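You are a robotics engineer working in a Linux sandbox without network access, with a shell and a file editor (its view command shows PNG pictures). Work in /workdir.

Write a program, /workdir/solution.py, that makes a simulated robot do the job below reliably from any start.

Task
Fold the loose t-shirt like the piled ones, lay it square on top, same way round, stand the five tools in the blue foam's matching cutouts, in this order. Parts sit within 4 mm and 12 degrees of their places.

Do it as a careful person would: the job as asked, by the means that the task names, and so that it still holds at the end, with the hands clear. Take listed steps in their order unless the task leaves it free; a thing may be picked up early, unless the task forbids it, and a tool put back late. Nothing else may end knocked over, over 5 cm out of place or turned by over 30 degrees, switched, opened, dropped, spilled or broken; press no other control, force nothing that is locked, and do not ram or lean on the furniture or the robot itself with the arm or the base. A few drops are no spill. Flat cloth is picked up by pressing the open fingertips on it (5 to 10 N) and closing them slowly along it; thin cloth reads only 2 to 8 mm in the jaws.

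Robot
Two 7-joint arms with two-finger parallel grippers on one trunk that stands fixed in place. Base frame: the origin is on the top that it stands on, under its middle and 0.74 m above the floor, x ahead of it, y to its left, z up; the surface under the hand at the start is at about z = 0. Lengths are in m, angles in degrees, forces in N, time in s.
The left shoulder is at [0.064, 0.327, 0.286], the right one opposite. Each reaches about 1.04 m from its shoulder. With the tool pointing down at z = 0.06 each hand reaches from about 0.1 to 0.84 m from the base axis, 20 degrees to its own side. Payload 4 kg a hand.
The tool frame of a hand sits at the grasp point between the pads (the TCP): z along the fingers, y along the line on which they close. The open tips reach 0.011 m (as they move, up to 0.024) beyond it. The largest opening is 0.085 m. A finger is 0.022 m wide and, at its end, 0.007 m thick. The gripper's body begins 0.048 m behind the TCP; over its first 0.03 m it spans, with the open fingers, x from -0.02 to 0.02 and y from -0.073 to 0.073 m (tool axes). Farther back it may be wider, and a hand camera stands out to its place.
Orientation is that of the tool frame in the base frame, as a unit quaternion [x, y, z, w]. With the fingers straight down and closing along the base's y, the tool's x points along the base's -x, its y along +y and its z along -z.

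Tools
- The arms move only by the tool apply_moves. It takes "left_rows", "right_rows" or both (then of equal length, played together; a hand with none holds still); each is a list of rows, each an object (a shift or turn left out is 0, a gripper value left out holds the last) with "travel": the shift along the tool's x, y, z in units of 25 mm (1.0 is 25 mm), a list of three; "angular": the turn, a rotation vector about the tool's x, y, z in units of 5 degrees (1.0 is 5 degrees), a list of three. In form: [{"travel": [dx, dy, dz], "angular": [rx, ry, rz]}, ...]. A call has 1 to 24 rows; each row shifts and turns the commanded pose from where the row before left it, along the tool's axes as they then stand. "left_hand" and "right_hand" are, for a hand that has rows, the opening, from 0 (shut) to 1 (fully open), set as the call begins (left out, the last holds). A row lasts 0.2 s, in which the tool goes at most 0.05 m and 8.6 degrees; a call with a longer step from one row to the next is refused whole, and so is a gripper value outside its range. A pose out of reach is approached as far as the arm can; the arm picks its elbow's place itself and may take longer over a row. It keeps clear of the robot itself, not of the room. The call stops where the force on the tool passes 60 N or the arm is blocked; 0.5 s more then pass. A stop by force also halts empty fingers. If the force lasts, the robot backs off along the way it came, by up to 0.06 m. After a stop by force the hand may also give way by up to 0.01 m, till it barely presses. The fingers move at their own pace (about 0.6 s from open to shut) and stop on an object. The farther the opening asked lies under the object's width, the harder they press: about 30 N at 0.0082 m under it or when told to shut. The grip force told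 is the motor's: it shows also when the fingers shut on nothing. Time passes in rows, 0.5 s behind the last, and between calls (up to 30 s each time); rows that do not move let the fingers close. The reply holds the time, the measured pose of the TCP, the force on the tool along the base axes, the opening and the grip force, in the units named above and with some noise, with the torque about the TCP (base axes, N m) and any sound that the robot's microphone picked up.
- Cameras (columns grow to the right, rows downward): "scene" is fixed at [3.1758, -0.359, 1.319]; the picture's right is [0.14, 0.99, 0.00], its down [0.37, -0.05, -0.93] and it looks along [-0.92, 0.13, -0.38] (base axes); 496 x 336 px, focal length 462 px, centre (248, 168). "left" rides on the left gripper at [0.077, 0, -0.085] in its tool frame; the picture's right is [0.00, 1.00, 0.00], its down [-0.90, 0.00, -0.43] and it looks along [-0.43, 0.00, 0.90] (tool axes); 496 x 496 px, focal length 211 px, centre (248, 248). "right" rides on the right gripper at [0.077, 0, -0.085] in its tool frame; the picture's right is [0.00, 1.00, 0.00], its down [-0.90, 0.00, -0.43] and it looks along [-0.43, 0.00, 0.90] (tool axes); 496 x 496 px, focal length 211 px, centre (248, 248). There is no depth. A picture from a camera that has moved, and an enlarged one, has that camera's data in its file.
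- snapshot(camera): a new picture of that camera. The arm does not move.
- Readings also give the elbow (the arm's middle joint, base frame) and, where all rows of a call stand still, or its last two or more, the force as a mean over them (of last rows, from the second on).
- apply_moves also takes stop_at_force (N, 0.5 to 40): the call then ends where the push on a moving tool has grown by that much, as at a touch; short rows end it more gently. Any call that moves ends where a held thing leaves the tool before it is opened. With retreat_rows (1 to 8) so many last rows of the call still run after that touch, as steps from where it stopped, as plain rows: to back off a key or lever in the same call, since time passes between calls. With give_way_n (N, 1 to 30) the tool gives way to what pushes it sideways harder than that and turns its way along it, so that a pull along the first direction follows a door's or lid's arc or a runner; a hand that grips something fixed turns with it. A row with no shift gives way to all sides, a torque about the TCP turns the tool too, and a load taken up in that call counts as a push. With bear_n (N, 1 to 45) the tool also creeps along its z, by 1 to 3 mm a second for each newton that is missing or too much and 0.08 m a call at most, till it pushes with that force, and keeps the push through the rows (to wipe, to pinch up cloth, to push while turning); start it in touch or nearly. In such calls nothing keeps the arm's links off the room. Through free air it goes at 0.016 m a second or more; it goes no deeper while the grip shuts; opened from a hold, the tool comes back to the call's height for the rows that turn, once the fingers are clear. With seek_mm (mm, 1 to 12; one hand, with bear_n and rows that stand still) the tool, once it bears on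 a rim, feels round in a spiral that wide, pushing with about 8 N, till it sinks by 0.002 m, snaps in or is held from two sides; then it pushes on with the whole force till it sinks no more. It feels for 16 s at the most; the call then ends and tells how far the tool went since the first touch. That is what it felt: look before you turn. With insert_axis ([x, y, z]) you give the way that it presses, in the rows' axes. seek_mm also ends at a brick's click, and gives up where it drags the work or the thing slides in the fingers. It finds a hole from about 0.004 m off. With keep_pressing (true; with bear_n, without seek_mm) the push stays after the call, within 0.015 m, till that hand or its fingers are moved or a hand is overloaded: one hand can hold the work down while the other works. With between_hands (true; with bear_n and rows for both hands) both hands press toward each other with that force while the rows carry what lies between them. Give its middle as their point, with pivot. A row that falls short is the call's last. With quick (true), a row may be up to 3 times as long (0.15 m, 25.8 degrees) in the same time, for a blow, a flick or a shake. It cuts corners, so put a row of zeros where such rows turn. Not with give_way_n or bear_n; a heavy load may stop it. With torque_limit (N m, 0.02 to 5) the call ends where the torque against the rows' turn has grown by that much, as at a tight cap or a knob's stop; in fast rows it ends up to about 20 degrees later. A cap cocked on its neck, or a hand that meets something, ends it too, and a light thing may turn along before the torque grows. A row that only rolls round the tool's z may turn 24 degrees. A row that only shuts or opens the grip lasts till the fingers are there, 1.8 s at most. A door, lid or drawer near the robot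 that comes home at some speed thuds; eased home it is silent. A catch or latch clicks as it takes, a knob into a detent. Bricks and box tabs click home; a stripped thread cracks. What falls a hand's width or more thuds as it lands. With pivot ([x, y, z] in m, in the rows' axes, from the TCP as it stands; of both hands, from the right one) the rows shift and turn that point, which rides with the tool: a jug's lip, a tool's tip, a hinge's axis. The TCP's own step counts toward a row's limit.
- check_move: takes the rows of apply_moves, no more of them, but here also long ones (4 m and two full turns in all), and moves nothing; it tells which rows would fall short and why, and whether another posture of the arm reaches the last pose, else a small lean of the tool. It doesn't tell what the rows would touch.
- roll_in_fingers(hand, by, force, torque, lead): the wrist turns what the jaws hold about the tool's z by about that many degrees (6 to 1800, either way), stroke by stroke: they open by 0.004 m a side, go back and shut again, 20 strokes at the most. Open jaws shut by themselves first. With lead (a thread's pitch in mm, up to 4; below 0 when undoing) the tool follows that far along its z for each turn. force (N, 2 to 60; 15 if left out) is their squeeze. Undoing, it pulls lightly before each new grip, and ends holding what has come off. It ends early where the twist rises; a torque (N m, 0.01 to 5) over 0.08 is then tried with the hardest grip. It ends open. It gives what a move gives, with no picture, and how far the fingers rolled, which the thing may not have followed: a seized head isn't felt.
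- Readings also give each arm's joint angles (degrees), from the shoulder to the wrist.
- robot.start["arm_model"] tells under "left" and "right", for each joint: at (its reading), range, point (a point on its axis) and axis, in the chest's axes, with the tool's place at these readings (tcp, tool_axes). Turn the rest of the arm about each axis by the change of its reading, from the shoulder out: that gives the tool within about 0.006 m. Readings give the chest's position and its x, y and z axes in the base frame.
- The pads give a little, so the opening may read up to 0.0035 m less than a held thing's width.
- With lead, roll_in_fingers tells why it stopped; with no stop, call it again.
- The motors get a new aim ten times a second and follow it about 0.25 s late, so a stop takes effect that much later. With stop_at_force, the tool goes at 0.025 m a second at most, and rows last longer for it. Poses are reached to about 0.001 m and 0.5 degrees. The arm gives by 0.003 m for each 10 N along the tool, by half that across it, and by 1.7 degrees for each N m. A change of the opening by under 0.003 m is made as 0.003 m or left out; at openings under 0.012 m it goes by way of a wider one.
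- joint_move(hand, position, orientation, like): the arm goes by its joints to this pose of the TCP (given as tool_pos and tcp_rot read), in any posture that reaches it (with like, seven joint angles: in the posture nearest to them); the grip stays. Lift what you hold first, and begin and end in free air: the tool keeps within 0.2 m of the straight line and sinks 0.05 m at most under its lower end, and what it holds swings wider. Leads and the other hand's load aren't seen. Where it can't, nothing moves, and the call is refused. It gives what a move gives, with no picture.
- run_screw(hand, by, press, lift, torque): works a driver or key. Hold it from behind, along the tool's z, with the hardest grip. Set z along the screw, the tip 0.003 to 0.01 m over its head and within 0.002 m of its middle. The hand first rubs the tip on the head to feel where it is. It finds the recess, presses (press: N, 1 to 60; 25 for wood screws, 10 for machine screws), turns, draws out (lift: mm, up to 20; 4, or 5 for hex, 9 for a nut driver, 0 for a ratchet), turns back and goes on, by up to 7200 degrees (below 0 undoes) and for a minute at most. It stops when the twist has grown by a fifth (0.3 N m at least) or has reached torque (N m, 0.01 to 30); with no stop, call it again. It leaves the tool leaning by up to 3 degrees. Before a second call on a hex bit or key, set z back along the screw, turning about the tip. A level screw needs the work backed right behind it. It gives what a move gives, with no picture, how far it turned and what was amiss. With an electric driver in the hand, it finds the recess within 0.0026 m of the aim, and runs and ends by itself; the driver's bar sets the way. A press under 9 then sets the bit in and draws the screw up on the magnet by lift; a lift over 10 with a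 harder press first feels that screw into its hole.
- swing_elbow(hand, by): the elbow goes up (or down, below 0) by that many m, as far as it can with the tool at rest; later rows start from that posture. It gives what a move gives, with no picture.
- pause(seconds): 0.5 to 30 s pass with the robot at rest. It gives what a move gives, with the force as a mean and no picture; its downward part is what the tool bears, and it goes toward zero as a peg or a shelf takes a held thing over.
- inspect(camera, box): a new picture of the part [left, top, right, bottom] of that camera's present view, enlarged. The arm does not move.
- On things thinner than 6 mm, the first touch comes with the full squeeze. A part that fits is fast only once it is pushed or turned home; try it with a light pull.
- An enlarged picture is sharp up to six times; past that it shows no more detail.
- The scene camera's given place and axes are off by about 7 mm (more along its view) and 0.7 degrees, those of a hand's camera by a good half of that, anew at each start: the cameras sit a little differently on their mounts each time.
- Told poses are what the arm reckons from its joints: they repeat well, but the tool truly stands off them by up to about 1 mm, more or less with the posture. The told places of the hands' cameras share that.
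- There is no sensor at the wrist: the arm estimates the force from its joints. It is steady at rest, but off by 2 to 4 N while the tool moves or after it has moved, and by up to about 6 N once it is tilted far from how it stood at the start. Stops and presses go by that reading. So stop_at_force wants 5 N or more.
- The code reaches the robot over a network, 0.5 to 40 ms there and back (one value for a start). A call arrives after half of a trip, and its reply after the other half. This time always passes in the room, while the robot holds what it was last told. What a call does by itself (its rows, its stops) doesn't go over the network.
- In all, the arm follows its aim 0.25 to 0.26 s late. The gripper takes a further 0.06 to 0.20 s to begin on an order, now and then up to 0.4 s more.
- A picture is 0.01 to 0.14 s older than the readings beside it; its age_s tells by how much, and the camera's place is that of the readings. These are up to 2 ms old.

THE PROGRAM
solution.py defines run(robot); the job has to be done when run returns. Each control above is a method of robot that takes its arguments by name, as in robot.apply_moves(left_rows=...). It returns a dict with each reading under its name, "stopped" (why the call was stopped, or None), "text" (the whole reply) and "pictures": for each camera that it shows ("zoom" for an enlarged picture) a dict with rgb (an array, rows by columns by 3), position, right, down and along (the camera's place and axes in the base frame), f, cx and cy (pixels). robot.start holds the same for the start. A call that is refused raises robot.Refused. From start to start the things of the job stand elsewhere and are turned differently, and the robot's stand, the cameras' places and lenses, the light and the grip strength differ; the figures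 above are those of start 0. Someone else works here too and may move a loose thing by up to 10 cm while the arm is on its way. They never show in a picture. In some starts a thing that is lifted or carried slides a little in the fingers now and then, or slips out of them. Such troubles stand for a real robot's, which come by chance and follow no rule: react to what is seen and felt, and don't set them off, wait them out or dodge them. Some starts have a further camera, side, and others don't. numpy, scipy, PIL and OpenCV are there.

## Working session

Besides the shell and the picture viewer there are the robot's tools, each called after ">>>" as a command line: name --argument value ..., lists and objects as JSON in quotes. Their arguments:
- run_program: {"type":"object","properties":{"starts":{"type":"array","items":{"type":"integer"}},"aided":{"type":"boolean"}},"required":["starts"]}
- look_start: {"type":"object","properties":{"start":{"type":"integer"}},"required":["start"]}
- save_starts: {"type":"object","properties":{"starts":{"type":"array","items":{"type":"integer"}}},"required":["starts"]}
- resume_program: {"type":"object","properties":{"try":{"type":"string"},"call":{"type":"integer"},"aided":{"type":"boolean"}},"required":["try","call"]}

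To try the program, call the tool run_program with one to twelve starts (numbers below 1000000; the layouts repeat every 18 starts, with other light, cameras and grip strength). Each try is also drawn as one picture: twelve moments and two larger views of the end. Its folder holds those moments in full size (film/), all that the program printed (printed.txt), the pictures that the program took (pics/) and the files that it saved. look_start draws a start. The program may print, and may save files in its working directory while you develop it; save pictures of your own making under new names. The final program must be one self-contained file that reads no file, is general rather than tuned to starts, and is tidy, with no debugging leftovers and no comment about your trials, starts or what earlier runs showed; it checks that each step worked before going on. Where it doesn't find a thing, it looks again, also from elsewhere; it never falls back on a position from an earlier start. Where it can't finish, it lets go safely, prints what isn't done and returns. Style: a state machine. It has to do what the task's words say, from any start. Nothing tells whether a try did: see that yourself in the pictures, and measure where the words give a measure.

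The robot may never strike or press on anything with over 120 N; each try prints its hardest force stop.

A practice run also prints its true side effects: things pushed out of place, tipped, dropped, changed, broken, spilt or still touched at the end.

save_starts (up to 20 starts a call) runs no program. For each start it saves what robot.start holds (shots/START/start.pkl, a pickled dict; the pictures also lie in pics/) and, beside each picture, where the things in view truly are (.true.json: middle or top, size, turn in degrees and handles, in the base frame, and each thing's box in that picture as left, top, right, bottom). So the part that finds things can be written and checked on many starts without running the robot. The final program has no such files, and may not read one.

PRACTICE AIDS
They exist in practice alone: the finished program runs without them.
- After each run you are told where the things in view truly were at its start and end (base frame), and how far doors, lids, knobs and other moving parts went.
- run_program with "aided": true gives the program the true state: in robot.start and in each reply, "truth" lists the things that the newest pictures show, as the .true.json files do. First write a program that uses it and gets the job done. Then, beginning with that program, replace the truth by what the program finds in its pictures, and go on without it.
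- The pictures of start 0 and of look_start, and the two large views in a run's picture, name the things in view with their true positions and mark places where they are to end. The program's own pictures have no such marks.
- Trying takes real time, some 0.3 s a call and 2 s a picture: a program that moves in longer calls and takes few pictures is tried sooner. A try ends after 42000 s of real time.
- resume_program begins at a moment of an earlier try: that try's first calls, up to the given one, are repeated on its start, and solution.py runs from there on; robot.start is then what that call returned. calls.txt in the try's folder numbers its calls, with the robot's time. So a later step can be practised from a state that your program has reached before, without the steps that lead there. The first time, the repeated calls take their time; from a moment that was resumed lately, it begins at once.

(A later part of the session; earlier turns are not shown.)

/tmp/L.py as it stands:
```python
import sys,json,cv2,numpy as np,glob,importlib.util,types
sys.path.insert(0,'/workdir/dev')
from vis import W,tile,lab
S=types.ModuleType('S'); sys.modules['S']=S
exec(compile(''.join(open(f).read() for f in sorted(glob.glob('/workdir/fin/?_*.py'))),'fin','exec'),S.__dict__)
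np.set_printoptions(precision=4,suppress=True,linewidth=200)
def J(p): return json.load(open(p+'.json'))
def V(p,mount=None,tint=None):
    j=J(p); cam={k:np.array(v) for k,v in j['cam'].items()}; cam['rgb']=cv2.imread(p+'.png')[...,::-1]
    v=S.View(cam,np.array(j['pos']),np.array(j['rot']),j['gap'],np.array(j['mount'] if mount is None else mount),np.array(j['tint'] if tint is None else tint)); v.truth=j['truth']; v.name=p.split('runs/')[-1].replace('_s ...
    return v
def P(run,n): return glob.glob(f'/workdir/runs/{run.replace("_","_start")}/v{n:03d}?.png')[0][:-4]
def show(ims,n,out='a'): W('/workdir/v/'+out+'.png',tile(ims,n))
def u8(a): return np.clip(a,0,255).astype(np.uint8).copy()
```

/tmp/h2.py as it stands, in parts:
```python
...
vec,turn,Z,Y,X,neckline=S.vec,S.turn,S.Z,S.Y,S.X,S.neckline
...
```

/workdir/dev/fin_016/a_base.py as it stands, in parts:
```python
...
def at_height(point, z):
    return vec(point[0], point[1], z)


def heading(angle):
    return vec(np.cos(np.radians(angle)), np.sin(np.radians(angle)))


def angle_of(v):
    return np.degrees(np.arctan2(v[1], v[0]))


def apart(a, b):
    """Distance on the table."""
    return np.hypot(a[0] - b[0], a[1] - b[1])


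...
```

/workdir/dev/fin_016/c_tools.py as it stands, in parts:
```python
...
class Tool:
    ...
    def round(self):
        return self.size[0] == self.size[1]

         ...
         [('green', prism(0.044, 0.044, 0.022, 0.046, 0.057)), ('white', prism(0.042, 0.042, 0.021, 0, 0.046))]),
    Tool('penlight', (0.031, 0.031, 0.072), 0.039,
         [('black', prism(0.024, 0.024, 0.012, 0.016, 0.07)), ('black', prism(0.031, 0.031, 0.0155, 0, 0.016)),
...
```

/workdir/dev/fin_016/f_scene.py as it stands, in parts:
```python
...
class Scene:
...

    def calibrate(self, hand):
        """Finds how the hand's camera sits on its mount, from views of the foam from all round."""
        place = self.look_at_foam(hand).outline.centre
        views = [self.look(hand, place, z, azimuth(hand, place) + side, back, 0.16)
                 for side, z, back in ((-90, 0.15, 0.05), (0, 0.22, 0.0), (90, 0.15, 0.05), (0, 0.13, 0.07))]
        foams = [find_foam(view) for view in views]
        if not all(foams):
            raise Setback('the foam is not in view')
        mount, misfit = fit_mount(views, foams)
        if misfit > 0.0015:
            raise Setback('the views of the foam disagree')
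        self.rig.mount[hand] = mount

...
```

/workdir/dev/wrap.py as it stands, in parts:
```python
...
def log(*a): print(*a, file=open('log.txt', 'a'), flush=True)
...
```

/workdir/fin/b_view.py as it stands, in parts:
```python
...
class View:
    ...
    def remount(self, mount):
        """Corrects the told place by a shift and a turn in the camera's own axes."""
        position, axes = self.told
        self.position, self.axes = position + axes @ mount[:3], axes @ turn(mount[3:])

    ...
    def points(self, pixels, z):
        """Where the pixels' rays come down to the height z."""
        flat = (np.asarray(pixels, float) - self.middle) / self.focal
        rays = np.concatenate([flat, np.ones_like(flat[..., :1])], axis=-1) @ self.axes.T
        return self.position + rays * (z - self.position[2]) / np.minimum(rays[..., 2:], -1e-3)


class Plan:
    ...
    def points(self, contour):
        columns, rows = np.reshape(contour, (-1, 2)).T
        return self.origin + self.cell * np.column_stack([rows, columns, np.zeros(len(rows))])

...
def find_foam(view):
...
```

```bash
cd /tmp; cat > c1.py <<'EOF'
from L import *
import re,pickle,os
from scipy.optimize import least_squares
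def load(run):
    d=f'/workdir/runs/{run.replace("_","_start")}'; cal={'l':[],'r':[]}; tools={'l':[],'r':[]}
    for j in sorted(glob.glob(d+'/v0??[lr].json')):
        a=json.load(open(j))
        if a['state']=='calibrate' and a['cam']['f']>250: cal[j[-6]].append(j[:-5])
    for l in open(d+'/log.txt'):
        m=re.match(r"\s+spot (\w+) v(\d+) \(array\(\[([^\]]*)\]\).*'stands'\) \('err', array\(\[([^\]]*)\]",l)
        if m:
            p=P(run,int(m[2])); a=J(p)
            if a['pos'][2]<.18: tools[p[-1]].append((m[1],p,np.array(m[3].split(','),float),np.array(m[4].split(','),float)/1000))
    return cal,tools
H={'level':.028,'tape':.028,'jar':.054,'penlight':.072,'padlock':.036}
def fit(views,foams,w,usual=(.004,.4)):
    pixels = {t.name: [(v, v.pixels(S.at_height(f.cutouts[t.name].centre, .022))) for v, f in zip(views, foams) if t.name in f.cutouts] for t in S.TOOLS}
    sides=[(v,v.pixels(S.at_height(f.outline.centre,.022)+np.array([S.heading(f.outline.yaw+a)*s/2 for a,s in ((0,f.outline.length),(180,f.outline.length),(90,f.outline.width),(270,f.outline.width))]))) for v,f in zip(views,foams)]
    usual = np.array([usual[0]] * 3 + [usual[1]] * 3)
    def misfit(mount):
        for view in views: view.remount(mount)
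        places = [np.array([view.points(pixel, .022) for view, pixel in seen]) for seen in pixels.values() if seen]
        sz=[[S.apart(*q[:2])-.19,S.apart(*q[2:])-.144] for q in (v.points(p,.022) for v,p in sides)]
        return np.concatenate([np.vstack([place - place.mean(axis=0) for place in places]).ravel(), w*np.ravel(sz), 0.0003 * mount / usual])
    r=least_squares(misfit, np.zeros(6), x_scale=usual); return r.x,abs(misfit(r.x)[:-14]).max()
tot={0:[],1:[]}
for d in sorted(glob.glob('/workdir/runs/016_start*')):
    run=d.split('/')[-1].replace('_start','_'); cal,tools=load(run)
    for h in 'lr':
        s=f'{run} {h}'
        for w in (0,1):
            views=[V(p,np.zeros(6)) for p in cal[h][-4:]]; foams=[S.find_foam(v) for v in views]
            m,res=fit(views,foams,w); E=[]
            for name,p,c,e in tools[h]:
                v=V(p); px=v.pixels(S.at_height(c,H[name])); v.remount(m); q=v.points(px,H[name]); ax=np.array(J(p)['rot'])
                err=(q-c+e)[:2]; f=S.angle_of(ax[:,0]); E.append((S.turn(-S.Z*f)@S.vec(*err))[:2]*1000)
            tot[w].append(np.mean(E,axis=0)); s+=f' | res {res*1000:.1f} err {np.mean(E,axis=0).round(1)} sd {np.std(E,axis=0).round(1)}'
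        print(s)
for w in tot: print(w,np.mean(tot[w],axis=0),np.std(tot[w],axis=0))
EOF
timeout 550 python3 c1.py
```

```text
016_0 l | res 0.2 err [-1.2 -1.3] sd [0.7 0.2] | res 0.2 err [-1.5 -1.4] sd [0.8 0.2]
016_0 r | res 0.2 err [-0.8  0.4] sd [0.8 0.5] | res 0.3 err [-1.   0.5] sd [0.8 0.5]
016_1 l | res 0.3 err [0.5 0.3] sd [0.3 0.4] | res 0.3 err [0.3 0.5] sd [0.3 0.4]
016_1 r | res 0.2 err [-0.2  0.6] sd [1.5 0.6] | res 0.1 err [0.1 0.7] sd [1.5 0.6]
016_13 l | res 0.2 err [0.2 0.1] sd [0.4 0.4] | res 0.2 err [0.1 0.2] sd [0.4 0.4]
016_13 r | res 0.2 err [0.4 0.2] sd [0.5 0.6] | res 0.2 err [0.3 0.2] sd [0.5 0.6]
016_14 l | res 0.2 err [0.3 0.9] sd [0.4 0.3] | res 0.2 err [0.3 0.8] sd [0.4 0.3]
016_14 r | res 0.2 err [-0.1 -0.3] sd [0.7 0.5] | res 0.2 err [ 0.  -0.4] sd [0.7 0.5]
016_187 l | res 0.3 err [-2.2  0.6] sd [0.5 0.7] | res 0.3 err [-2.2  0.6] sd [0.4 0.7]
016_187 r | res 0.2 err [-0.6  0.6] sd [0.9 0.3] | res 0.2 err [-0.5  0.5] sd [0.9 0.3]
016_2 l | res 0.3 err [ 0.4 -0.5] sd [0.5 0.6] | res 0.3 err [-0.1 -0.5] sd [0.4 0.6]
016_2 r | res 0.3 err [-0.5 -0.4] sd [0.7 0.5] | res 0.2 err [-0.5 -0.3] sd [0.7 0.5]
016_3 l | res 0.2 err [1.7 0.4] sd [0.4 0.1] | res 0.3 err [1.5 0.4] sd [0.4 0.1]
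016_3 r | res 0.3 err [ 0.5 -0.5] sd [0.9 0.6] | res 0.4 err [ 0.2 -0.4] sd [0.9 0.6]
016_4 l | res 0.3 err [-0.8  1. ] sd [0.4 0.5] | res 0.4 err [-1.   1.1] sd [0.4 0.5]
016_4 r | res 0.2 err [1.  0.2] sd [0.5 0.7] | res 0.2 err [1.  0.3] sd [0.5 0.7]
016_43 l | res 0.3 err [0.9 0.3] sd [0.3 0.5] | res 0.4 err [0.6 0.2] sd [0.3 0.5]
016_43 r | res 0.2 err [ 0.  -0.4] sd [0.8 0.6] | res 0.2 err [-0.1 -0.3] sd [0.8 0.6]
016_5 l | res 0.3 err [-0.9 -0.6] sd [0.4 0.3] | res 0.4 err [-1.5 -0.6] sd [0.5 0.3]
016_5 r | res 0.2 err [-1.6  0.9] sd [0.8 0.6] | res 0.2 err [-1.5  1. ] sd [0.8 0.6]
016_7 l | res 0.2 err [1.1 0.2] sd [0.4 0.5] | res 0.1 err [0.8 0.2] sd [0.4 0.5]
016_7 r | res 0.2 err [ 1.  -0.8] sd [1.1 0.5] | res 0.2 err [ 0.7 -0.7] sd [1.  0.5]
016_9 l | res 0.2 err [ 0.7 -0. ] sd [0.4 0.4] | res 0.3 err [0.4 0.1] sd [0.4 0.4]
016_9 r | res 0.2 err [ 0.  -0.5] sd [0.6 0.5] | res 0.2 err [ 0.1 -0.4] sd [0.6 0.5]
0 [-0.005   0.0603] [0.9039 0.5821]
1 [-0.1426  0.1008] [0.8791 0.5868]
```

```bash
cd /workdir; ls; wc -l fin/*; cat fin/a_base.py fin/b_view.py
```

```text
dev
fin
pics
runs
shots
solution.py
start0
v
   89 fin/a_base.py
  223 fin/b_view.py
  169 fin/c_tools.py
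  113 fin/d_cloth.py
  210 fin/e_motion.py
  146 fin/f_scene.py
  131 fin/g_push.py
  313 fin/h_toolwork.py
  175 fin/i_fold.py
  127 fin/j_job.py
 1696 total
"""Fold the loose t-shirt onto its pile, then stand the five tools in the foam's cutouts.

The shirt is folded in the air, in three two-handed drapes: by the hem to spread its shoulders,
by the shoulders to halve it, and by one side edge to fold the sides under while it goes down on
the pile. That needs a clear table and the pile within reach of both hands, so tools, foam and
pile are moved first, and foam and pile are put back afterwards. Everything is found with the
hand cameras. Lengths are in m and angles in degrees; the class Job holds the state machine.
"""
from contextlib import suppress
from dataclasses import dataclass, replace

import cv2
import numpy as np
from scipy.ndimage import distance_transform_edt, map_coordinates
from scipy.optimize import least_squares, minimize
from scipy.spatial.transform import Rotation

HANDS = ('left', 'right')
SIDE = {'left': 1, 'right': -1}
X, Y, Z = np.eye(3)
TABLE = (-0.17, 0.60, -0.40, 1.00)      # regions are (x from, x to, y from, y to)


class Setback(Exception):
    """A step did not work as it should."""


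# ---------------------------------------------------------------------------------- geometry

def vec(x, y, z=0.0):
    return np.array([x, y, z], float)


def at_height(point, z):
    return vec(point[0], point[1], z)


def heading(angle):
    return vec(np.cos(np.radians(angle)), np.sin(np.radians(angle)))


def angle_of(v):
    return np.degrees(np.arctan2(v[1], v[0]))


def apart(a, b):
    """Distance on the table."""
    return np.hypot(a[0] - b[0], a[1] - b[1])


def wrap(angle, period=360):
    return (angle + period / 2) % period - period / 2


def turn(rotation_vector):
    return Rotation.from_rotvec(rotation_vector, degrees=True).as_matrix()


def turn_between(a, b):
    """The rotation vector from axes a to axes b, in a's axes."""
    return Rotation.from_matrix(a.T @ b).as_rotvec(degrees=True)


def around(point, half):
    return point[0] - half, point[0] + half, point[1] - half, point[1] + half


def inside(point, region, margin=0.0):
    x, y = point[..., 0], point[..., 1]
    return ((x > region[0] + margin) & (x < region[1] - margin)
            & (y > region[2] + margin) & (y < region[3] - margin))


def block(xs, ys, zs):
    return np.array([[x, y, z] for x in xs for y in ys for z in zs])


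def prism(length, width, corner, low, high):
    """Corners of an upright prism with rounded edges; a cylinder if corner is half the width."""
    rim = np.array([heading(a)[:2] for a in np.arange(7.5, 360, 15)])
    rim = np.sign(rim) * (np.array([length, width]) / 2 - corner) + rim * corner
    return np.array([[x, y, z] for x, y in rim for z in (low, high)])


def fingertip_reach(gap):
    """How far the fingertips reach beyond the TCP at this opening."""
    return np.sqrt(0.05706 ** 2 - (gap / 2 - 0.005) ** 2) - 0.032


# ---------------------------------------------------------------------------------- pictures

# Tests on r = log(red / green) and b = log(blue / green), which are 0 on the table,
# and on the brightness v, which is 1 there.
COLOURS = {
    'cloth': lambda r, b, v: (r - b / 2 > 0.3) & (r + b / 5 > 0) & (r > 0.08) & (b < 0.02),
    'orange': lambda r, b, v: (b < -0.13) & (r > -0.2) & (v > 0.4),
    'red': lambda r, b, v: (r > 0.3) & (b > -0.32) & (b < 0.3) & (v > 0.4),
    'purple': lambda r, b, v: (r > 0.04) & (b > 0.27) & (r + b > 0.45),
    'green': lambda r, b, v: (r < -0.3) & (b < 0.22),
    'yellow': lambda r, b, v: (b < -0.36) & (r < np.maximum(-b / 5, -b / 2 - 0.2)) & (r > -0.35) & (v > 0.3),
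    'blue': lambda r, b, v: (r < -0.25) & (b > 0.35),
    'black': lambda r, b, v: (v < 0.33 + 1.2 * np.clip(b, 0, 0.18)) & (r < 0.5) & (r > -0.3),
    'white': lambda r, b, v: (b > 0.09) & (b < 0.5) & (abs(r + 0.1) < 0.18) & (v > 0.45),
    'table': lambda r, b, v: (abs(r) < 0.1) & (abs(b) < 0.1) & (v > 0.4) & (v < 1.15),
}


def colour_mask(tones, *names):
    return np.any([COLOURS[name](*np.moveaxis(tones, -1, 0)) for name in names], axis=0)


def chroma(rgb):
    return np.log((rgb[..., ::2] + 8) / (rgb[..., 1:2] + 8))


def closed(mask, size):
    disc = cv2.getStructuringElement(cv2.MORPH_ELLIPSE, (int(size) | 1,) * 2)
    return cv2.morphologyEx(mask.astype(np.uint8), cv2.MORPH_CLOSE, disc) > 0


def opened(mask, size):
    return ~closed(~mask, size)


def outlines(mask):
    """Outer contours of a mask's patches, the largest first."""
    found = cv2.findContours(mask.astype(np.uint8), cv2.RETR_EXTERNAL, cv2.CHAIN_APPROX_NONE)[0]
    return sorted(found, key=cv2.contourArea, reverse=True)


def paint_hull(canvas, pixels, value):
    hull = cv2.convexHull(np.round(np.clip(pixels, -2e4, 2e4) * 16).astype(np.int32))
    cv2.fillConvexPoly(canvas, hull, value, cv2.LINE_8, 4)


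class View:
    """A hand camera's picture, placed in the base frame."""

    def __init__(self, picture, tcp, axes, gap, mount, tint):
        self.rgb = np.asarray(picture['rgb'], np.float32)
        self.focal = picture['f']
        self.middle = np.array([picture['cx'], picture['cy']]) - 0.5
        told = np.array([picture['right'], picture['down'], picture['along']]).T
        self.told = np.array(picture['position']), Rotation.from_matrix(told).as_matrix()
        self.remount(mount)
        self.clear = self.past_the_hand(tcp, axes, gap)
        self.retint(tint)

    def remount(self, mount):
        """Corrects the told place by a shift and a turn in the camera's own axes."""
        position, axes = self.told
        self.position, self.axes = position + axes @ mount[:3], axes @ turn(mount[3:])

    def retint(self, tint):
        smooth = cv2.GaussianBlur(self.rgb, (0, 0), 0.5 + self.focal / 1000)
        self.tones = np.dstack([chroma(smooth) - tint[:2], smooth.max(axis=2) / tint[2]]).astype(np.float32)

    def past_the_hand(self, tcp, axes, gap):
        """The pixels that the hand itself doesn't hide."""
        half, tip = gap / 2, fingertip_reach(gap)
        pad = block((-0.013, 0.013), (half - 0.002, half + 0.012), (tip + 0.002, -0.04))
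        links = np.vstack([block((0.0, 0.017), (half, half + 0.022), (tip - 0.045,)),
                           block((0.0, 0.02), (0.005, 0.075), (-0.064, -0.085))])
        palm = block((-0.03, 0.02), (-0.05, 0.05), (-0.052, -0.085))
        canvas = np.ones(self.rgb.shape[:2], np.uint8)
        for part in (pad, links, pad * (1, -1, 1), links * (1, -1, 1), palm):
            paint_hull(canvas, self.pixels(tcp + part @ axes.T), 0)
        return canvas > 0

    def pixels(self, points):
        local = (points - self.position) @ self.axes
        return self.middle + self.focal * local[..., :2] / np.maximum(local[..., 2:], 1e-3)

    def points(self, pixels, z):
        """Where the pixels' rays come down to the height z."""
        flat = (np.asarray(pixels, float) - self.middle) / self.focal
        rays = np.concatenate([flat, np.ones_like(flat[..., :1])], axis=-1) @ self.axes.T
        return self.position + rays * (z - self.position[2]) / np.minimum(rays[..., 2:], -1e-3)


class Plan:
    """A level plane as seen from above, put together from views. Rows run along x, columns along y."""

    def __init__(self, views, region, z, cell=0.001):
        self.origin, self.cell = vec(region[0], region[2], z), cell
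        x, y = np.meshgrid(np.arange(*region[:2], cell), np.arange(*region[2:], cell), indexing='ij')
        self.grid = np.dstack([x, y, np.full_like(x, z)])
        self.rgb, self.tones = np.zeros((2,) + self.grid.shape, np.float32)
        nearest = np.full(x.shape, np.inf)
        for view in views:
            pixels = view.pixels(self.grid).astype(np.float32)
            distance = np.linalg.norm(self.grid - view.position, axis=2)
            shown = cv2.remap(view.clear.astype(np.uint8), pixels, None, cv2.INTER_NEAREST) > 0
            better = shown & (distance < nearest)
            nearest[better] = distance[better]
            for mine, its in ((self.rgb, view.rgb), (self.tones, view.tones)):
                mine[better] = cv2.remap(its, pixels, None, cv2.INTER_LINEAR, None, cv2.BORDER_REPLICATE)[better]
        self.seen = np.isfinite(nearest)

    def mask(self, *colours):
        return colour_mask(self.tones, *colours) & self.seen

    def points(self, contour):
        columns, rows = np.reshape(contour, (-1, 2)).T
        return self.origin + self.cell * np.column_stack([rows, columns, np.zeros(len(rows))])

    def filled(self, contour):
        return cv2.drawContours(np.zeros(self.seen.shape, np.uint8), [contour], -1, 1, -1) > 0


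def table_tint(view):
    """The table's colour and brightness in this camera, from a view that shows mostly table."""
    plan = Plan([view], TABLE, 0.0, 0.004)
    rgb = plan.rgb[plan.seen & (plan.rgb.min(axis=2) > 50)]
    tones = np.column_stack([chroma(rgb), rgb.max(axis=1)])
    return np.median(tones[(abs(tones[:, :2] - (0.15, -0.25)) < 0.25).all(axis=1)], axis=0)


@dataclass
class Patch:
    """A rectangle on the table; yaw is the heading of its long side."""
    centre: np.ndarray
    yaw: float
    length: float
    width: float
    corner: float = 0.0

    def local(self, points):
        return ((points - self.centre) @ turn(Z * self.yaw))[..., :2]

    def distance(self, points):
        beyond = abs(self.local(points)) - (self.length / 2, self.width / 2) + self.corner
        return np.maximum(np.linalg.norm(np.maximum(beyond, 0), axis=-1) - self.corner, 0)


def patch_of(points, trim=0.0):
    """The rectangle round an outline; trim leaves out that percentage of it on each side."""
    def spans(yaw):
        return np.percentile((points @ turn(Z * yaw))[:, :2], (trim, 100 - trim), axis=0)

    rough = cv2.minAreaRect(np.float32(points[:, :2] * 1000))[2]
    yaw = min(rough + np.arange(-8, 8.1, 0.25), key=lambda a: np.prod(np.ptp(spans(a), axis=0)))
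    size = np.ptp(spans(yaw), axis=0)
    centre = turn(Z * yaw) @ vec(*spans(yaw).mean(axis=0))
    return Patch(centre, wrap(yaw + 90 * (size[1] > size[0]), 180), size.max(), size.min())


# -------------------------------------------------------------------------------------- foam

FOAM_TOP, FOAM_FLOOR = 0.022, 0.008


@dataclass
class Foam:
    outline: Patch
    cutouts: dict       # a Patch for each tool

    def has_moved(self, view):
        """Whether a later view, in which a held tool may hide some of it, shows it elsewhere."""
        plan = Plan([view], around(self.outline.centre, 0.24), FOAM_TOP)
        rays = plan.grid - view.position
        on_table = view.position + rays * view.position[2] / -rays[..., 2:]
        way_down = [self.outline.distance(plan.grid + share * (on_table - plan.grid)) for share in (0, 0.5, 1)]
        astray = plan.mask('blue') & (np.min(way_down, axis=0) > 0.003) & inside(on_table, TABLE)
        return opened(astray, 3).sum() * plan.cell ** 2 > 0.0002


def find_foam(view):
    rough = Plan([view], TABLE, FOAM_TOP, 0.003)
    patches = outlines(closed(rough.mask('blue'), 3))
    if not patches or cv2.contourArea(patches[0]) * rough.cell ** 2 < 0.006:
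        return None
    patch = patch_of(rough.points(patches[0]))
    plan = Plan([view], around(patch.centre, 0.14), FOAM_TOP, 0.0004)
    blue = plan.mask('blue') & (patch.distance(plan.grid) < 0.01)
    blueness, light = plan.rgb[..., 2] - plan.rgb[..., 0], plan.rgb[..., 1]
    sure = opened(blue & (light > 0.6 * np.median(light[blue])), 13).astype(np.float32)
    top = blue
    for value in (blueness, light):     # the walls are blue too, but darker than the top near them
        usual = cv2.blur(value * sure, (41, 41)) / (cv2.blur(sure, (41, 41)) + 1e-6)
        top = top & (value > 0.72 * usual)
    whole = plan.filled(cv2.convexHull(np.vstack(outlines(opened(top, 7)))))
    foam = Foam(patch_of(plan.points(outlines(whole)[0]), 6), {})
    for contour in outlines(opened(whole & ~top, 9)):
        hole = patch_of(plan.points(contour), 4)
        for tool in TOOLS:
            play = np.array([hole.length, hole.width]) - tool.size[:2]
            if (play > -0.001).all() and (play < 0.008).all():
                if tool.round:
                    hole.centre = at_height(plan.grid[plan.filled(contour)].mean(axis=0), 0)
                foam.cutouts[tool.name] = hole
    return foam


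def fit_mount(views, foams):
    """The camera's error on its mount that makes all views agree about the cutouts, and what is left."""
    if min(len(foam.cutouts) for foam in foams) < 3:
        raise Setback('too few cutouts seen')
    pixels = {tool.name: [(view, view.pixels(at_height(foam.cutouts[tool.name].centre, FOAM_TOP)))
                          for view, foam in zip(views, foams) if tool.name in foam.cutouts] for tool in TOOLS}
    usual = np.array([0.004] * 3 + [0.4] * 3)

    def misfit(mount):
        for view in views:
            view.remount(mount)
        places = [np.array([view.points(pixel, FOAM_TOP) for view, pixel in seen]) for seen in pixels.values() if seen]
        return np.append(np.vstack([place - place.mean(axis=0) for place in places]), 0.0003 * mount / usual)

    fit = least_squares(misfit, np.zeros(6), x_scale=usual)
    return fit.x, abs(misfit(fit.x)[:-6]).max()
```

```bash
cd /workdir; cat fin/c_tools.py fin/d_cloth.py
```

```text
# ------------------------------------------------------------------------------------- tools

@dataclass
class Tool:
    name: str
    size: tuple         # length, width and height when it stands
    grip: float         # how far above its foot the fingertips take it
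    parts: list         # (colour, corners over its foot) of convex parts, the most telling first
    marks: tuple = ()   # further colours that show on it

    @property
    def round(self):
        return self.size[0] == self.size[1]

    @property
    def rests(self):
        """The ways it can lie on a level top, standing first."""
        return [turn(r) for r in ([0 * Z, 90 * Y] if self.round else [0 * Z, 90 * Y, 90 * X, 180 * X])]


BUTTON_RADIUS = 0.007
SHACKLE_LEG = prism(0.006, 0.006, 0.003, 0.044, 0.068)
TOOLS = [
    Tool('level', (0.09, 0.018, 0.034), 0.019,
         [('red', prism(0.09, 0.018, 0.002, 0, 0.032)), ('yellow', prism(0.03, 0.008, 0.001, 0.029, 0.034))]),
    Tool('tape', (0.06, 0.05, 0.034), 0.016,
         [('purple', prism(0.06, 0.05, 0.016, 0, 0.033)), ('white', prism(0.026, 0.018, 0.001, 0.033, 0.034))]),
    Tool('jar', (0.044, 0.044, 0.057), 0.028,
         [('green', prism(0.044, 0.044, 0.022, 0.046, 0.057)), ('white', prism(0.042, 0.042, 0.021, 0, 0.046))]),
    Tool('penlight', (0.031, 0.031, 0.072), 0.039,
         [('black', prism(0.024, 0.024, 0.012, 0.016, 0.07)), ('black', prism(0.031, 0.031, 0.0155, 0, 0.016)),
          ('orange', prism(0.014, 0.014, 0.007, 0.07, 0.072))], ('white',)),
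    Tool('padlock', (0.038, 0.022, 0.076), 0.022,
         [('yellow', prism(0.038, 0.022, 0.002, 0, 0.044)), ('white', SHACKLE_LEG + 0.012 * X),
          ('white', SHACKLE_LEG - 0.012 * X), ('white', prism(0.024, 0.006, 0.003, 0.068, 0.076))], ('cloth',)),
]


@dataclass
class Sighting:
    tool: Tool
    centre: np.ndarray
    axes: np.ndarray
    quality: float = 0.0

    @property
    def stands(self):
        return self.axes[2, 2] > 0.9

    @property
    def height(self):
        return abs(self.axes[2]) @ self.tool.size

    @property
    def foot(self):
        return self.centre - Z * self.height / 2

    @property
    def footprint(self):
        """Its place on the table. The fingers close across the width; a tool that lies points with its top."""
        across, along = sorted(np.argsort(abs(self.axes[2]))[:2])
        if along != 2 or self.tool.size[across] > 0.07:
            across, along = along, across
        width = self.tool.size[across]
        corner = width / 2 if self.tool.round and self.stands else 0.0
        return Patch(self.centre, angle_of(self.axes[:, along]), self.tool.size[along], width, corner)

    @property
    def obstacle(self):
        return self.footprint, self.foot[2] + self.height

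    def parts(self):
        """The corners of its parts, as far as they rise out of a cutout that it may stand in."""
        lowest = (-np.inf, -np.inf, FOAM_TOP if np.isclose(self.foot[2], FOAM_FLOOR) else 0.0)
        return [np.maximum(self.centre + (corners - Z * self.tool.size[2] / 2) @ self.axes.T, lowest)
                for _, corners in self.tool.parts]


class Match:
    """Scores poses of a tool by how well its drawn parts cover their colours near a patch of the view."""

    def __init__(self, view, tool, patch):
        self.view, self.tool = view, tool
        reach = 0.075 * view.focal / view.position[2]
        middle = patch.reshape(-1, 2).mean(axis=0)
        self.corner = np.maximum(middle - reach, 0).astype(int)
        window = np.s_[self.corner[1]:int(middle[1] + reach), self.corner[0]:int(middle[0] + reach)]
        tones, self.clear = view.tones[window], view.clear[window]
        colours = [colour for colour, _ in tool.parts]
        self.own = colour_mask(tones, colours[0]) & self.clear
        foreign = ~colour_mask(tones, *colours, *tool.marks)
        self.weights = np.array([0] + [1 if colour == colours[0] else 0.5 for colour in colours])
        self.merit = np.zeros((len(colours) + 1,) + foreign.shape, np.float32)
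        for k, colour in enumerate(colours, 1):
            merit = self.own - 1.0 * foreign if colour == colours[0] else colour_mask(tones, colour) / 2 - self.own / 4
            self.merit[k] = cv2.GaussianBlur(merit * self.clear, (0, 0), reach / 100)
        self.patch = cv2.drawContours(np.zeros(foreign.shape, np.uint8), [patch - self.corner], -1, 1, -1) > 0
        self.middle = np.argwhere(self.patch).mean(axis=0)[::-1] + self.corner

    def draw(self, sighting):
        canvas = np.zeros(self.clear.shape, np.uint8)
        parts = sighting.parts()
        toward = (self.view.position - sighting.centre) @ sighting.axes[:, 2]
        for k in np.argsort([corners[:, 2].mean() * toward for _, corners in self.tool.parts]):
            paint_hull(canvas, self.view.pixels(parts[k]) - self.corner, int(k) + 1)
        return canvas

    def score(self, sighting):
        canvas = self.draw(sighting)
        rows, columns = np.nonzero(canvas)
        return self.merit[canvas[rows, columns], rows, columns].sum()

    def fit(self, rest, floor):
        """The best pose for one way of resting on a top at the height floor."""
        def pose(x, y, yaw):
            return Sighting(self.tool, vec(x, y, floor + abs(rest[2]) @ self.tool.size / 2), turn(Z * yaw) @ rest)

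        def on_patch(yaw):
            part = pose(0, 0, yaw).parts()[0].mean(axis=0)
            return np.append((self.view.points(self.middle, part[2]) - part)[:2], yaw)

        yaws = [0] if self.tool.round and rest[2, 2] > 0.9 else np.arange(0, 360, 15)
        best = max(map(on_patch, yaws), key=lambda p: self.score(pose(*p)))
        for step in (1, 0.25):
            simplex = best + np.vstack([np.zeros(3), np.diag([0.004, 0.004, 8]) * step])
            best = minimize(lambda p: -self.score(pose(*p)), best, method='Nelder-Mead',
                            options={'initial_simplex': simplex, 'maxfev': 60}).x
        found = pose(*best)
        canvas = self.draw(found)
        possible = self.weights[canvas[self.clear]].sum() + (self.own & self.patch & (canvas == 0)).sum()
        found.quality = self.score(found) / (possible + 1)
        return found


def find_button(view, tool, rests_at):
    """The standing penlight, known by its orange button in a black ring; its shadow can look like the rest of it."""
    black = colour_mask(view.tones, 'black', 'white').astype(float)     # glare turns it grey
    for contour in outlines(colour_mask(view.tones, 'orange')):
        pixels = contour.reshape(-1, 2)
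        for _, floor in rests_at(view.points(pixels.mean(axis=0), tool.size[2]))[:1]:
            rim = view.points(pixels, floor + tool.size[2])
            middle = rim.mean(axis=0)
            spokes = np.linalg.norm(rim - middle, axis=1, keepdims=True)
            if len(rim) > 12 and (abs(spokes - BUTTON_RADIUS) < 0.002).all():
                ring = view.pixels(middle + (rim - middle) * 0.01 / spokes)
                quality = map_coordinates(black, ring.T[::-1], order=0).mean()
                if quality > 0.6:
                    return Sighting(tool, middle - Z * tool.size[2] / 2, np.eye(3), quality)
    return None


def find_tool(view, tool, rests_at):
    """The best sighting of the tool, or None. rests_at(place) lists the (axes, floor) that it may have there."""
    standing = tool.name == 'penlight' and find_button(view, tool, rests_at)
    if standing:
        return standing
    per_metre = view.focal / view.position[2]
    cloth = opened(closed(colour_mask(view.tones, 'cloth'), 0.008 * per_metre), 0.03 * per_metre)
    mask = colour_mask(view.tones, tool.parts[0][0]) & view.clear & ~cloth
    found = []
    for patch in outlines(opened(closed(mask, 0.011 * per_metre), 0.005 * per_metre)):
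        rim = view.points(patch.reshape(-1, 2), tool.size[2] / 2)
        rests = rests_at(rim.mean(axis=0))
        if rests and 0.0003 < cv2.contourArea(np.float32(rim[:, :2])) < 0.009:
            match = Match(view, tool, patch)
            found += [match.fit(rest, floor) for rest, floor in rests]
    return max((s for s in found if s.quality > 0.42), key=lambda s: s.quality + 0.05 * s.stands, default=None)


# ------------------------------------------------------------------------------------- cloth

# The top edge of a flat shirt: distance from its middle line, and from the collar's tips downward.
NECKLINE = np.array([[0, 0.016], [0.04, 0.012], [0.074, 0], [0.093, 0.017], [0.13, 0.027], [0.205, 0.055]])
FOLDED_LENGTH, FOLDED_WIDTH, PILE_TOP = 0.372, 0.286, 0.039
STRIPE_ON_PILE = 0.093      # from the pile's middle toward its folded end


def neckline(across):
    return np.interp(abs(across), *NECKLINE.T)


class Cloth:
    """The patch of cloth that lies nearest to a place, leaving out the rectangle besides."""

    def __init__(self, views, place, z, besides=None):
        self.plan = plan = Plan(views, around(place, 0.42), z)
        mask = plan.mask('cloth', 'red') & inside(plan.grid, TABLE, -0.06)
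        if besides:
            mask &= besides.distance(plan.grid) > 0.02
        patches = [c for c in outlines(opened(closed(mask, 5), 3)) if cv2.contourArea(c) * plan.cell ** 2 > 0.02]
        if not patches:
            raise Setback('no shirt is in view')
        pixel = tuple((place - plan.origin)[1::-1] / plan.cell)
        contour = max(patches, key=lambda c: cv2.pointPolygonTest(c, pixel, True))
        self.mask = plan.filled(contour)
        self.outline = plan.points(contour) * (1, 1, 0)
        self.depths = plan.cell * (distance_transform_edt(self.mask) - distance_transform_edt(~self.mask))

    def depth(self, points):
        """How far the points lie inside the outline; below 0 outside it."""
        cells = np.moveaxis(np.atleast_2d(points - self.plan.origin)[..., :2], -1, 0) / self.plan.cell
        return map_coordinates(self.depths, cells, order=1, mode='nearest')

    def distance(self, points):
        return np.maximum(-self.depth(points), 0)

    def span(self, point, direction):
        """From where to where the cloth reaches along a line through the point."""
        steps = np.arange(-0.6, 0.6, self.plan.cell)
        covered = steps[self.depth(point + np.outer(steps, direction)) > 0]
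        if not len(covered):
            raise Setback('the shirt is not where it should be')
        return covered[0], covered[-1]

    def has_moved(self, view, place):
        """Whether a later view shows the edge near a place elsewhere."""
        plan = Plan([view], around(place, 0.09), self.plan.origin[2], 0.002)
        depth = self.depth(plan.grid)
        wrong = (plan.mask('cloth') & (depth < -0.012)) | (plan.mask('table') & (depth > 0.012))
        return opened(wrong & inside(plan.grid, TABLE), 5).sum() * plan.cell ** 2 > 0.0004

    def roughness(self, point):
        """How much the shading varies near the point: folds show in it."""
        near = (self.depths > 0.002) & (np.linalg.norm((self.plan.grid - point)[..., :2], axis=2) < 0.04)
        light = self.plan.rgb[near][:, 1]
        return light.std() / light.mean()

    def hem_corners(self):
        """The two corners of the far edge, by the hand that takes them."""
        yaw = 0.0
        for _ in range(2):
            corners = {hand: self.outline[np.argmax(self.outline @ heading(yaw + 45 * SIDE[hand]))] for hand in HANDS}
            yaw = angle_of(corners['left'] - corners['right']) - 90
        return corners, yaw

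    def collar(self, tolerance):
        """The point between the collar's tips, at the near edge, and the heading from there down the shirt."""
        across = np.linspace(-0.16, 0.16, 81)
        template = np.column_stack([neckline(across), across, 0 * across])

        def misfit(pose):
            return self.depth(vec(*pose[:2]) + template @ turn(Z * pose[2]).T)

        middle = self.plan.grid[self.mask].mean(axis=0) * (1, 1, 0)
        near_edge = [middle + y * Y + self.span(middle + y * Y, X)[0] * X for y in np.arange(-0.08, 0.081, 0.01)]
        guesses = [(x - neckline(0), y, yaw) for x, y, _ in near_edge for yaw in range(-20, 21, 4)]
        best = min(guesses, key=lambda pose: np.minimum(abs(misfit(pose)), 0.01).sum())
        pose = least_squares(misfit, best, x_scale=(0.01, 0.01, 3), loss='soft_l1', f_scale=0.003).x
        if abs(misfit(pose)).mean() > tolerance:
            raise Setback('the collar does not lie flat')
        return vec(*pose[:2]), pose[2]

    def stripes(self):
        """The white chest stripes that lie flat."""
        white = self.mask & ~self.plan.mask('cloth', 'red') & (self.plan.tones[..., 1] > 0)
        stripes = [patch_of(self.plan.points(contour), 2) for contour in outlines(opened(white, 7))]
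        return [stripe for stripe in stripes if 0.19 < stripe.length < 0.26 and 0.02 < stripe.width < 0.06]


def find_pile(view, place):
    """The bare pile, known by its stripe, with its yaw from collar to fold; or None."""
    cloth = Cloth([view], place, PILE_TOP)
    unit = block(np.linspace(-1, 1, 15), np.linspace(-1, 1, 15), (0,))
    half = vec(FOLDED_LENGTH, FOLDED_WIDTH) / 2
    core, border = unit * (half - vec(0.035, 0.025)), unit[abs(unit).max(axis=1) == 1] * (half + 0.04)

    def merit(pile):
        covered = [np.mean(cloth.depth(pile.centre + points @ turn(Z * pile.yaw).T) > 0) for points in (core, border)]
        return covered[0] - covered[1] / 2

    piles = [Patch(stripe.centre - STRIPE_ON_PILE * heading(yaw), yaw, FOLDED_LENGTH, FOLDED_WIDTH)
             for stripe in cloth.stripes() for yaw in (stripe.yaw + 90, stripe.yaw - 90)]
    return max((pile for pile in piles if merit(pile) > 0.75), key=merit, default=None)


def find_stack(view, expected):
    """The pile with a further shirt on it, known by its outline; or None."""
    stack = patch_of(Cloth([view], expected.centre, PILE_TOP).outline, 1)
    stack.yaw = expected.yaw + wrap(stack.yaw - expected.yaw, 180)
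    return stack if abs(stack.length - FOLDED_LENGTH) < 0.07 and abs(stack.width - FOLDED_WIDTH) < 0.07 else None
```

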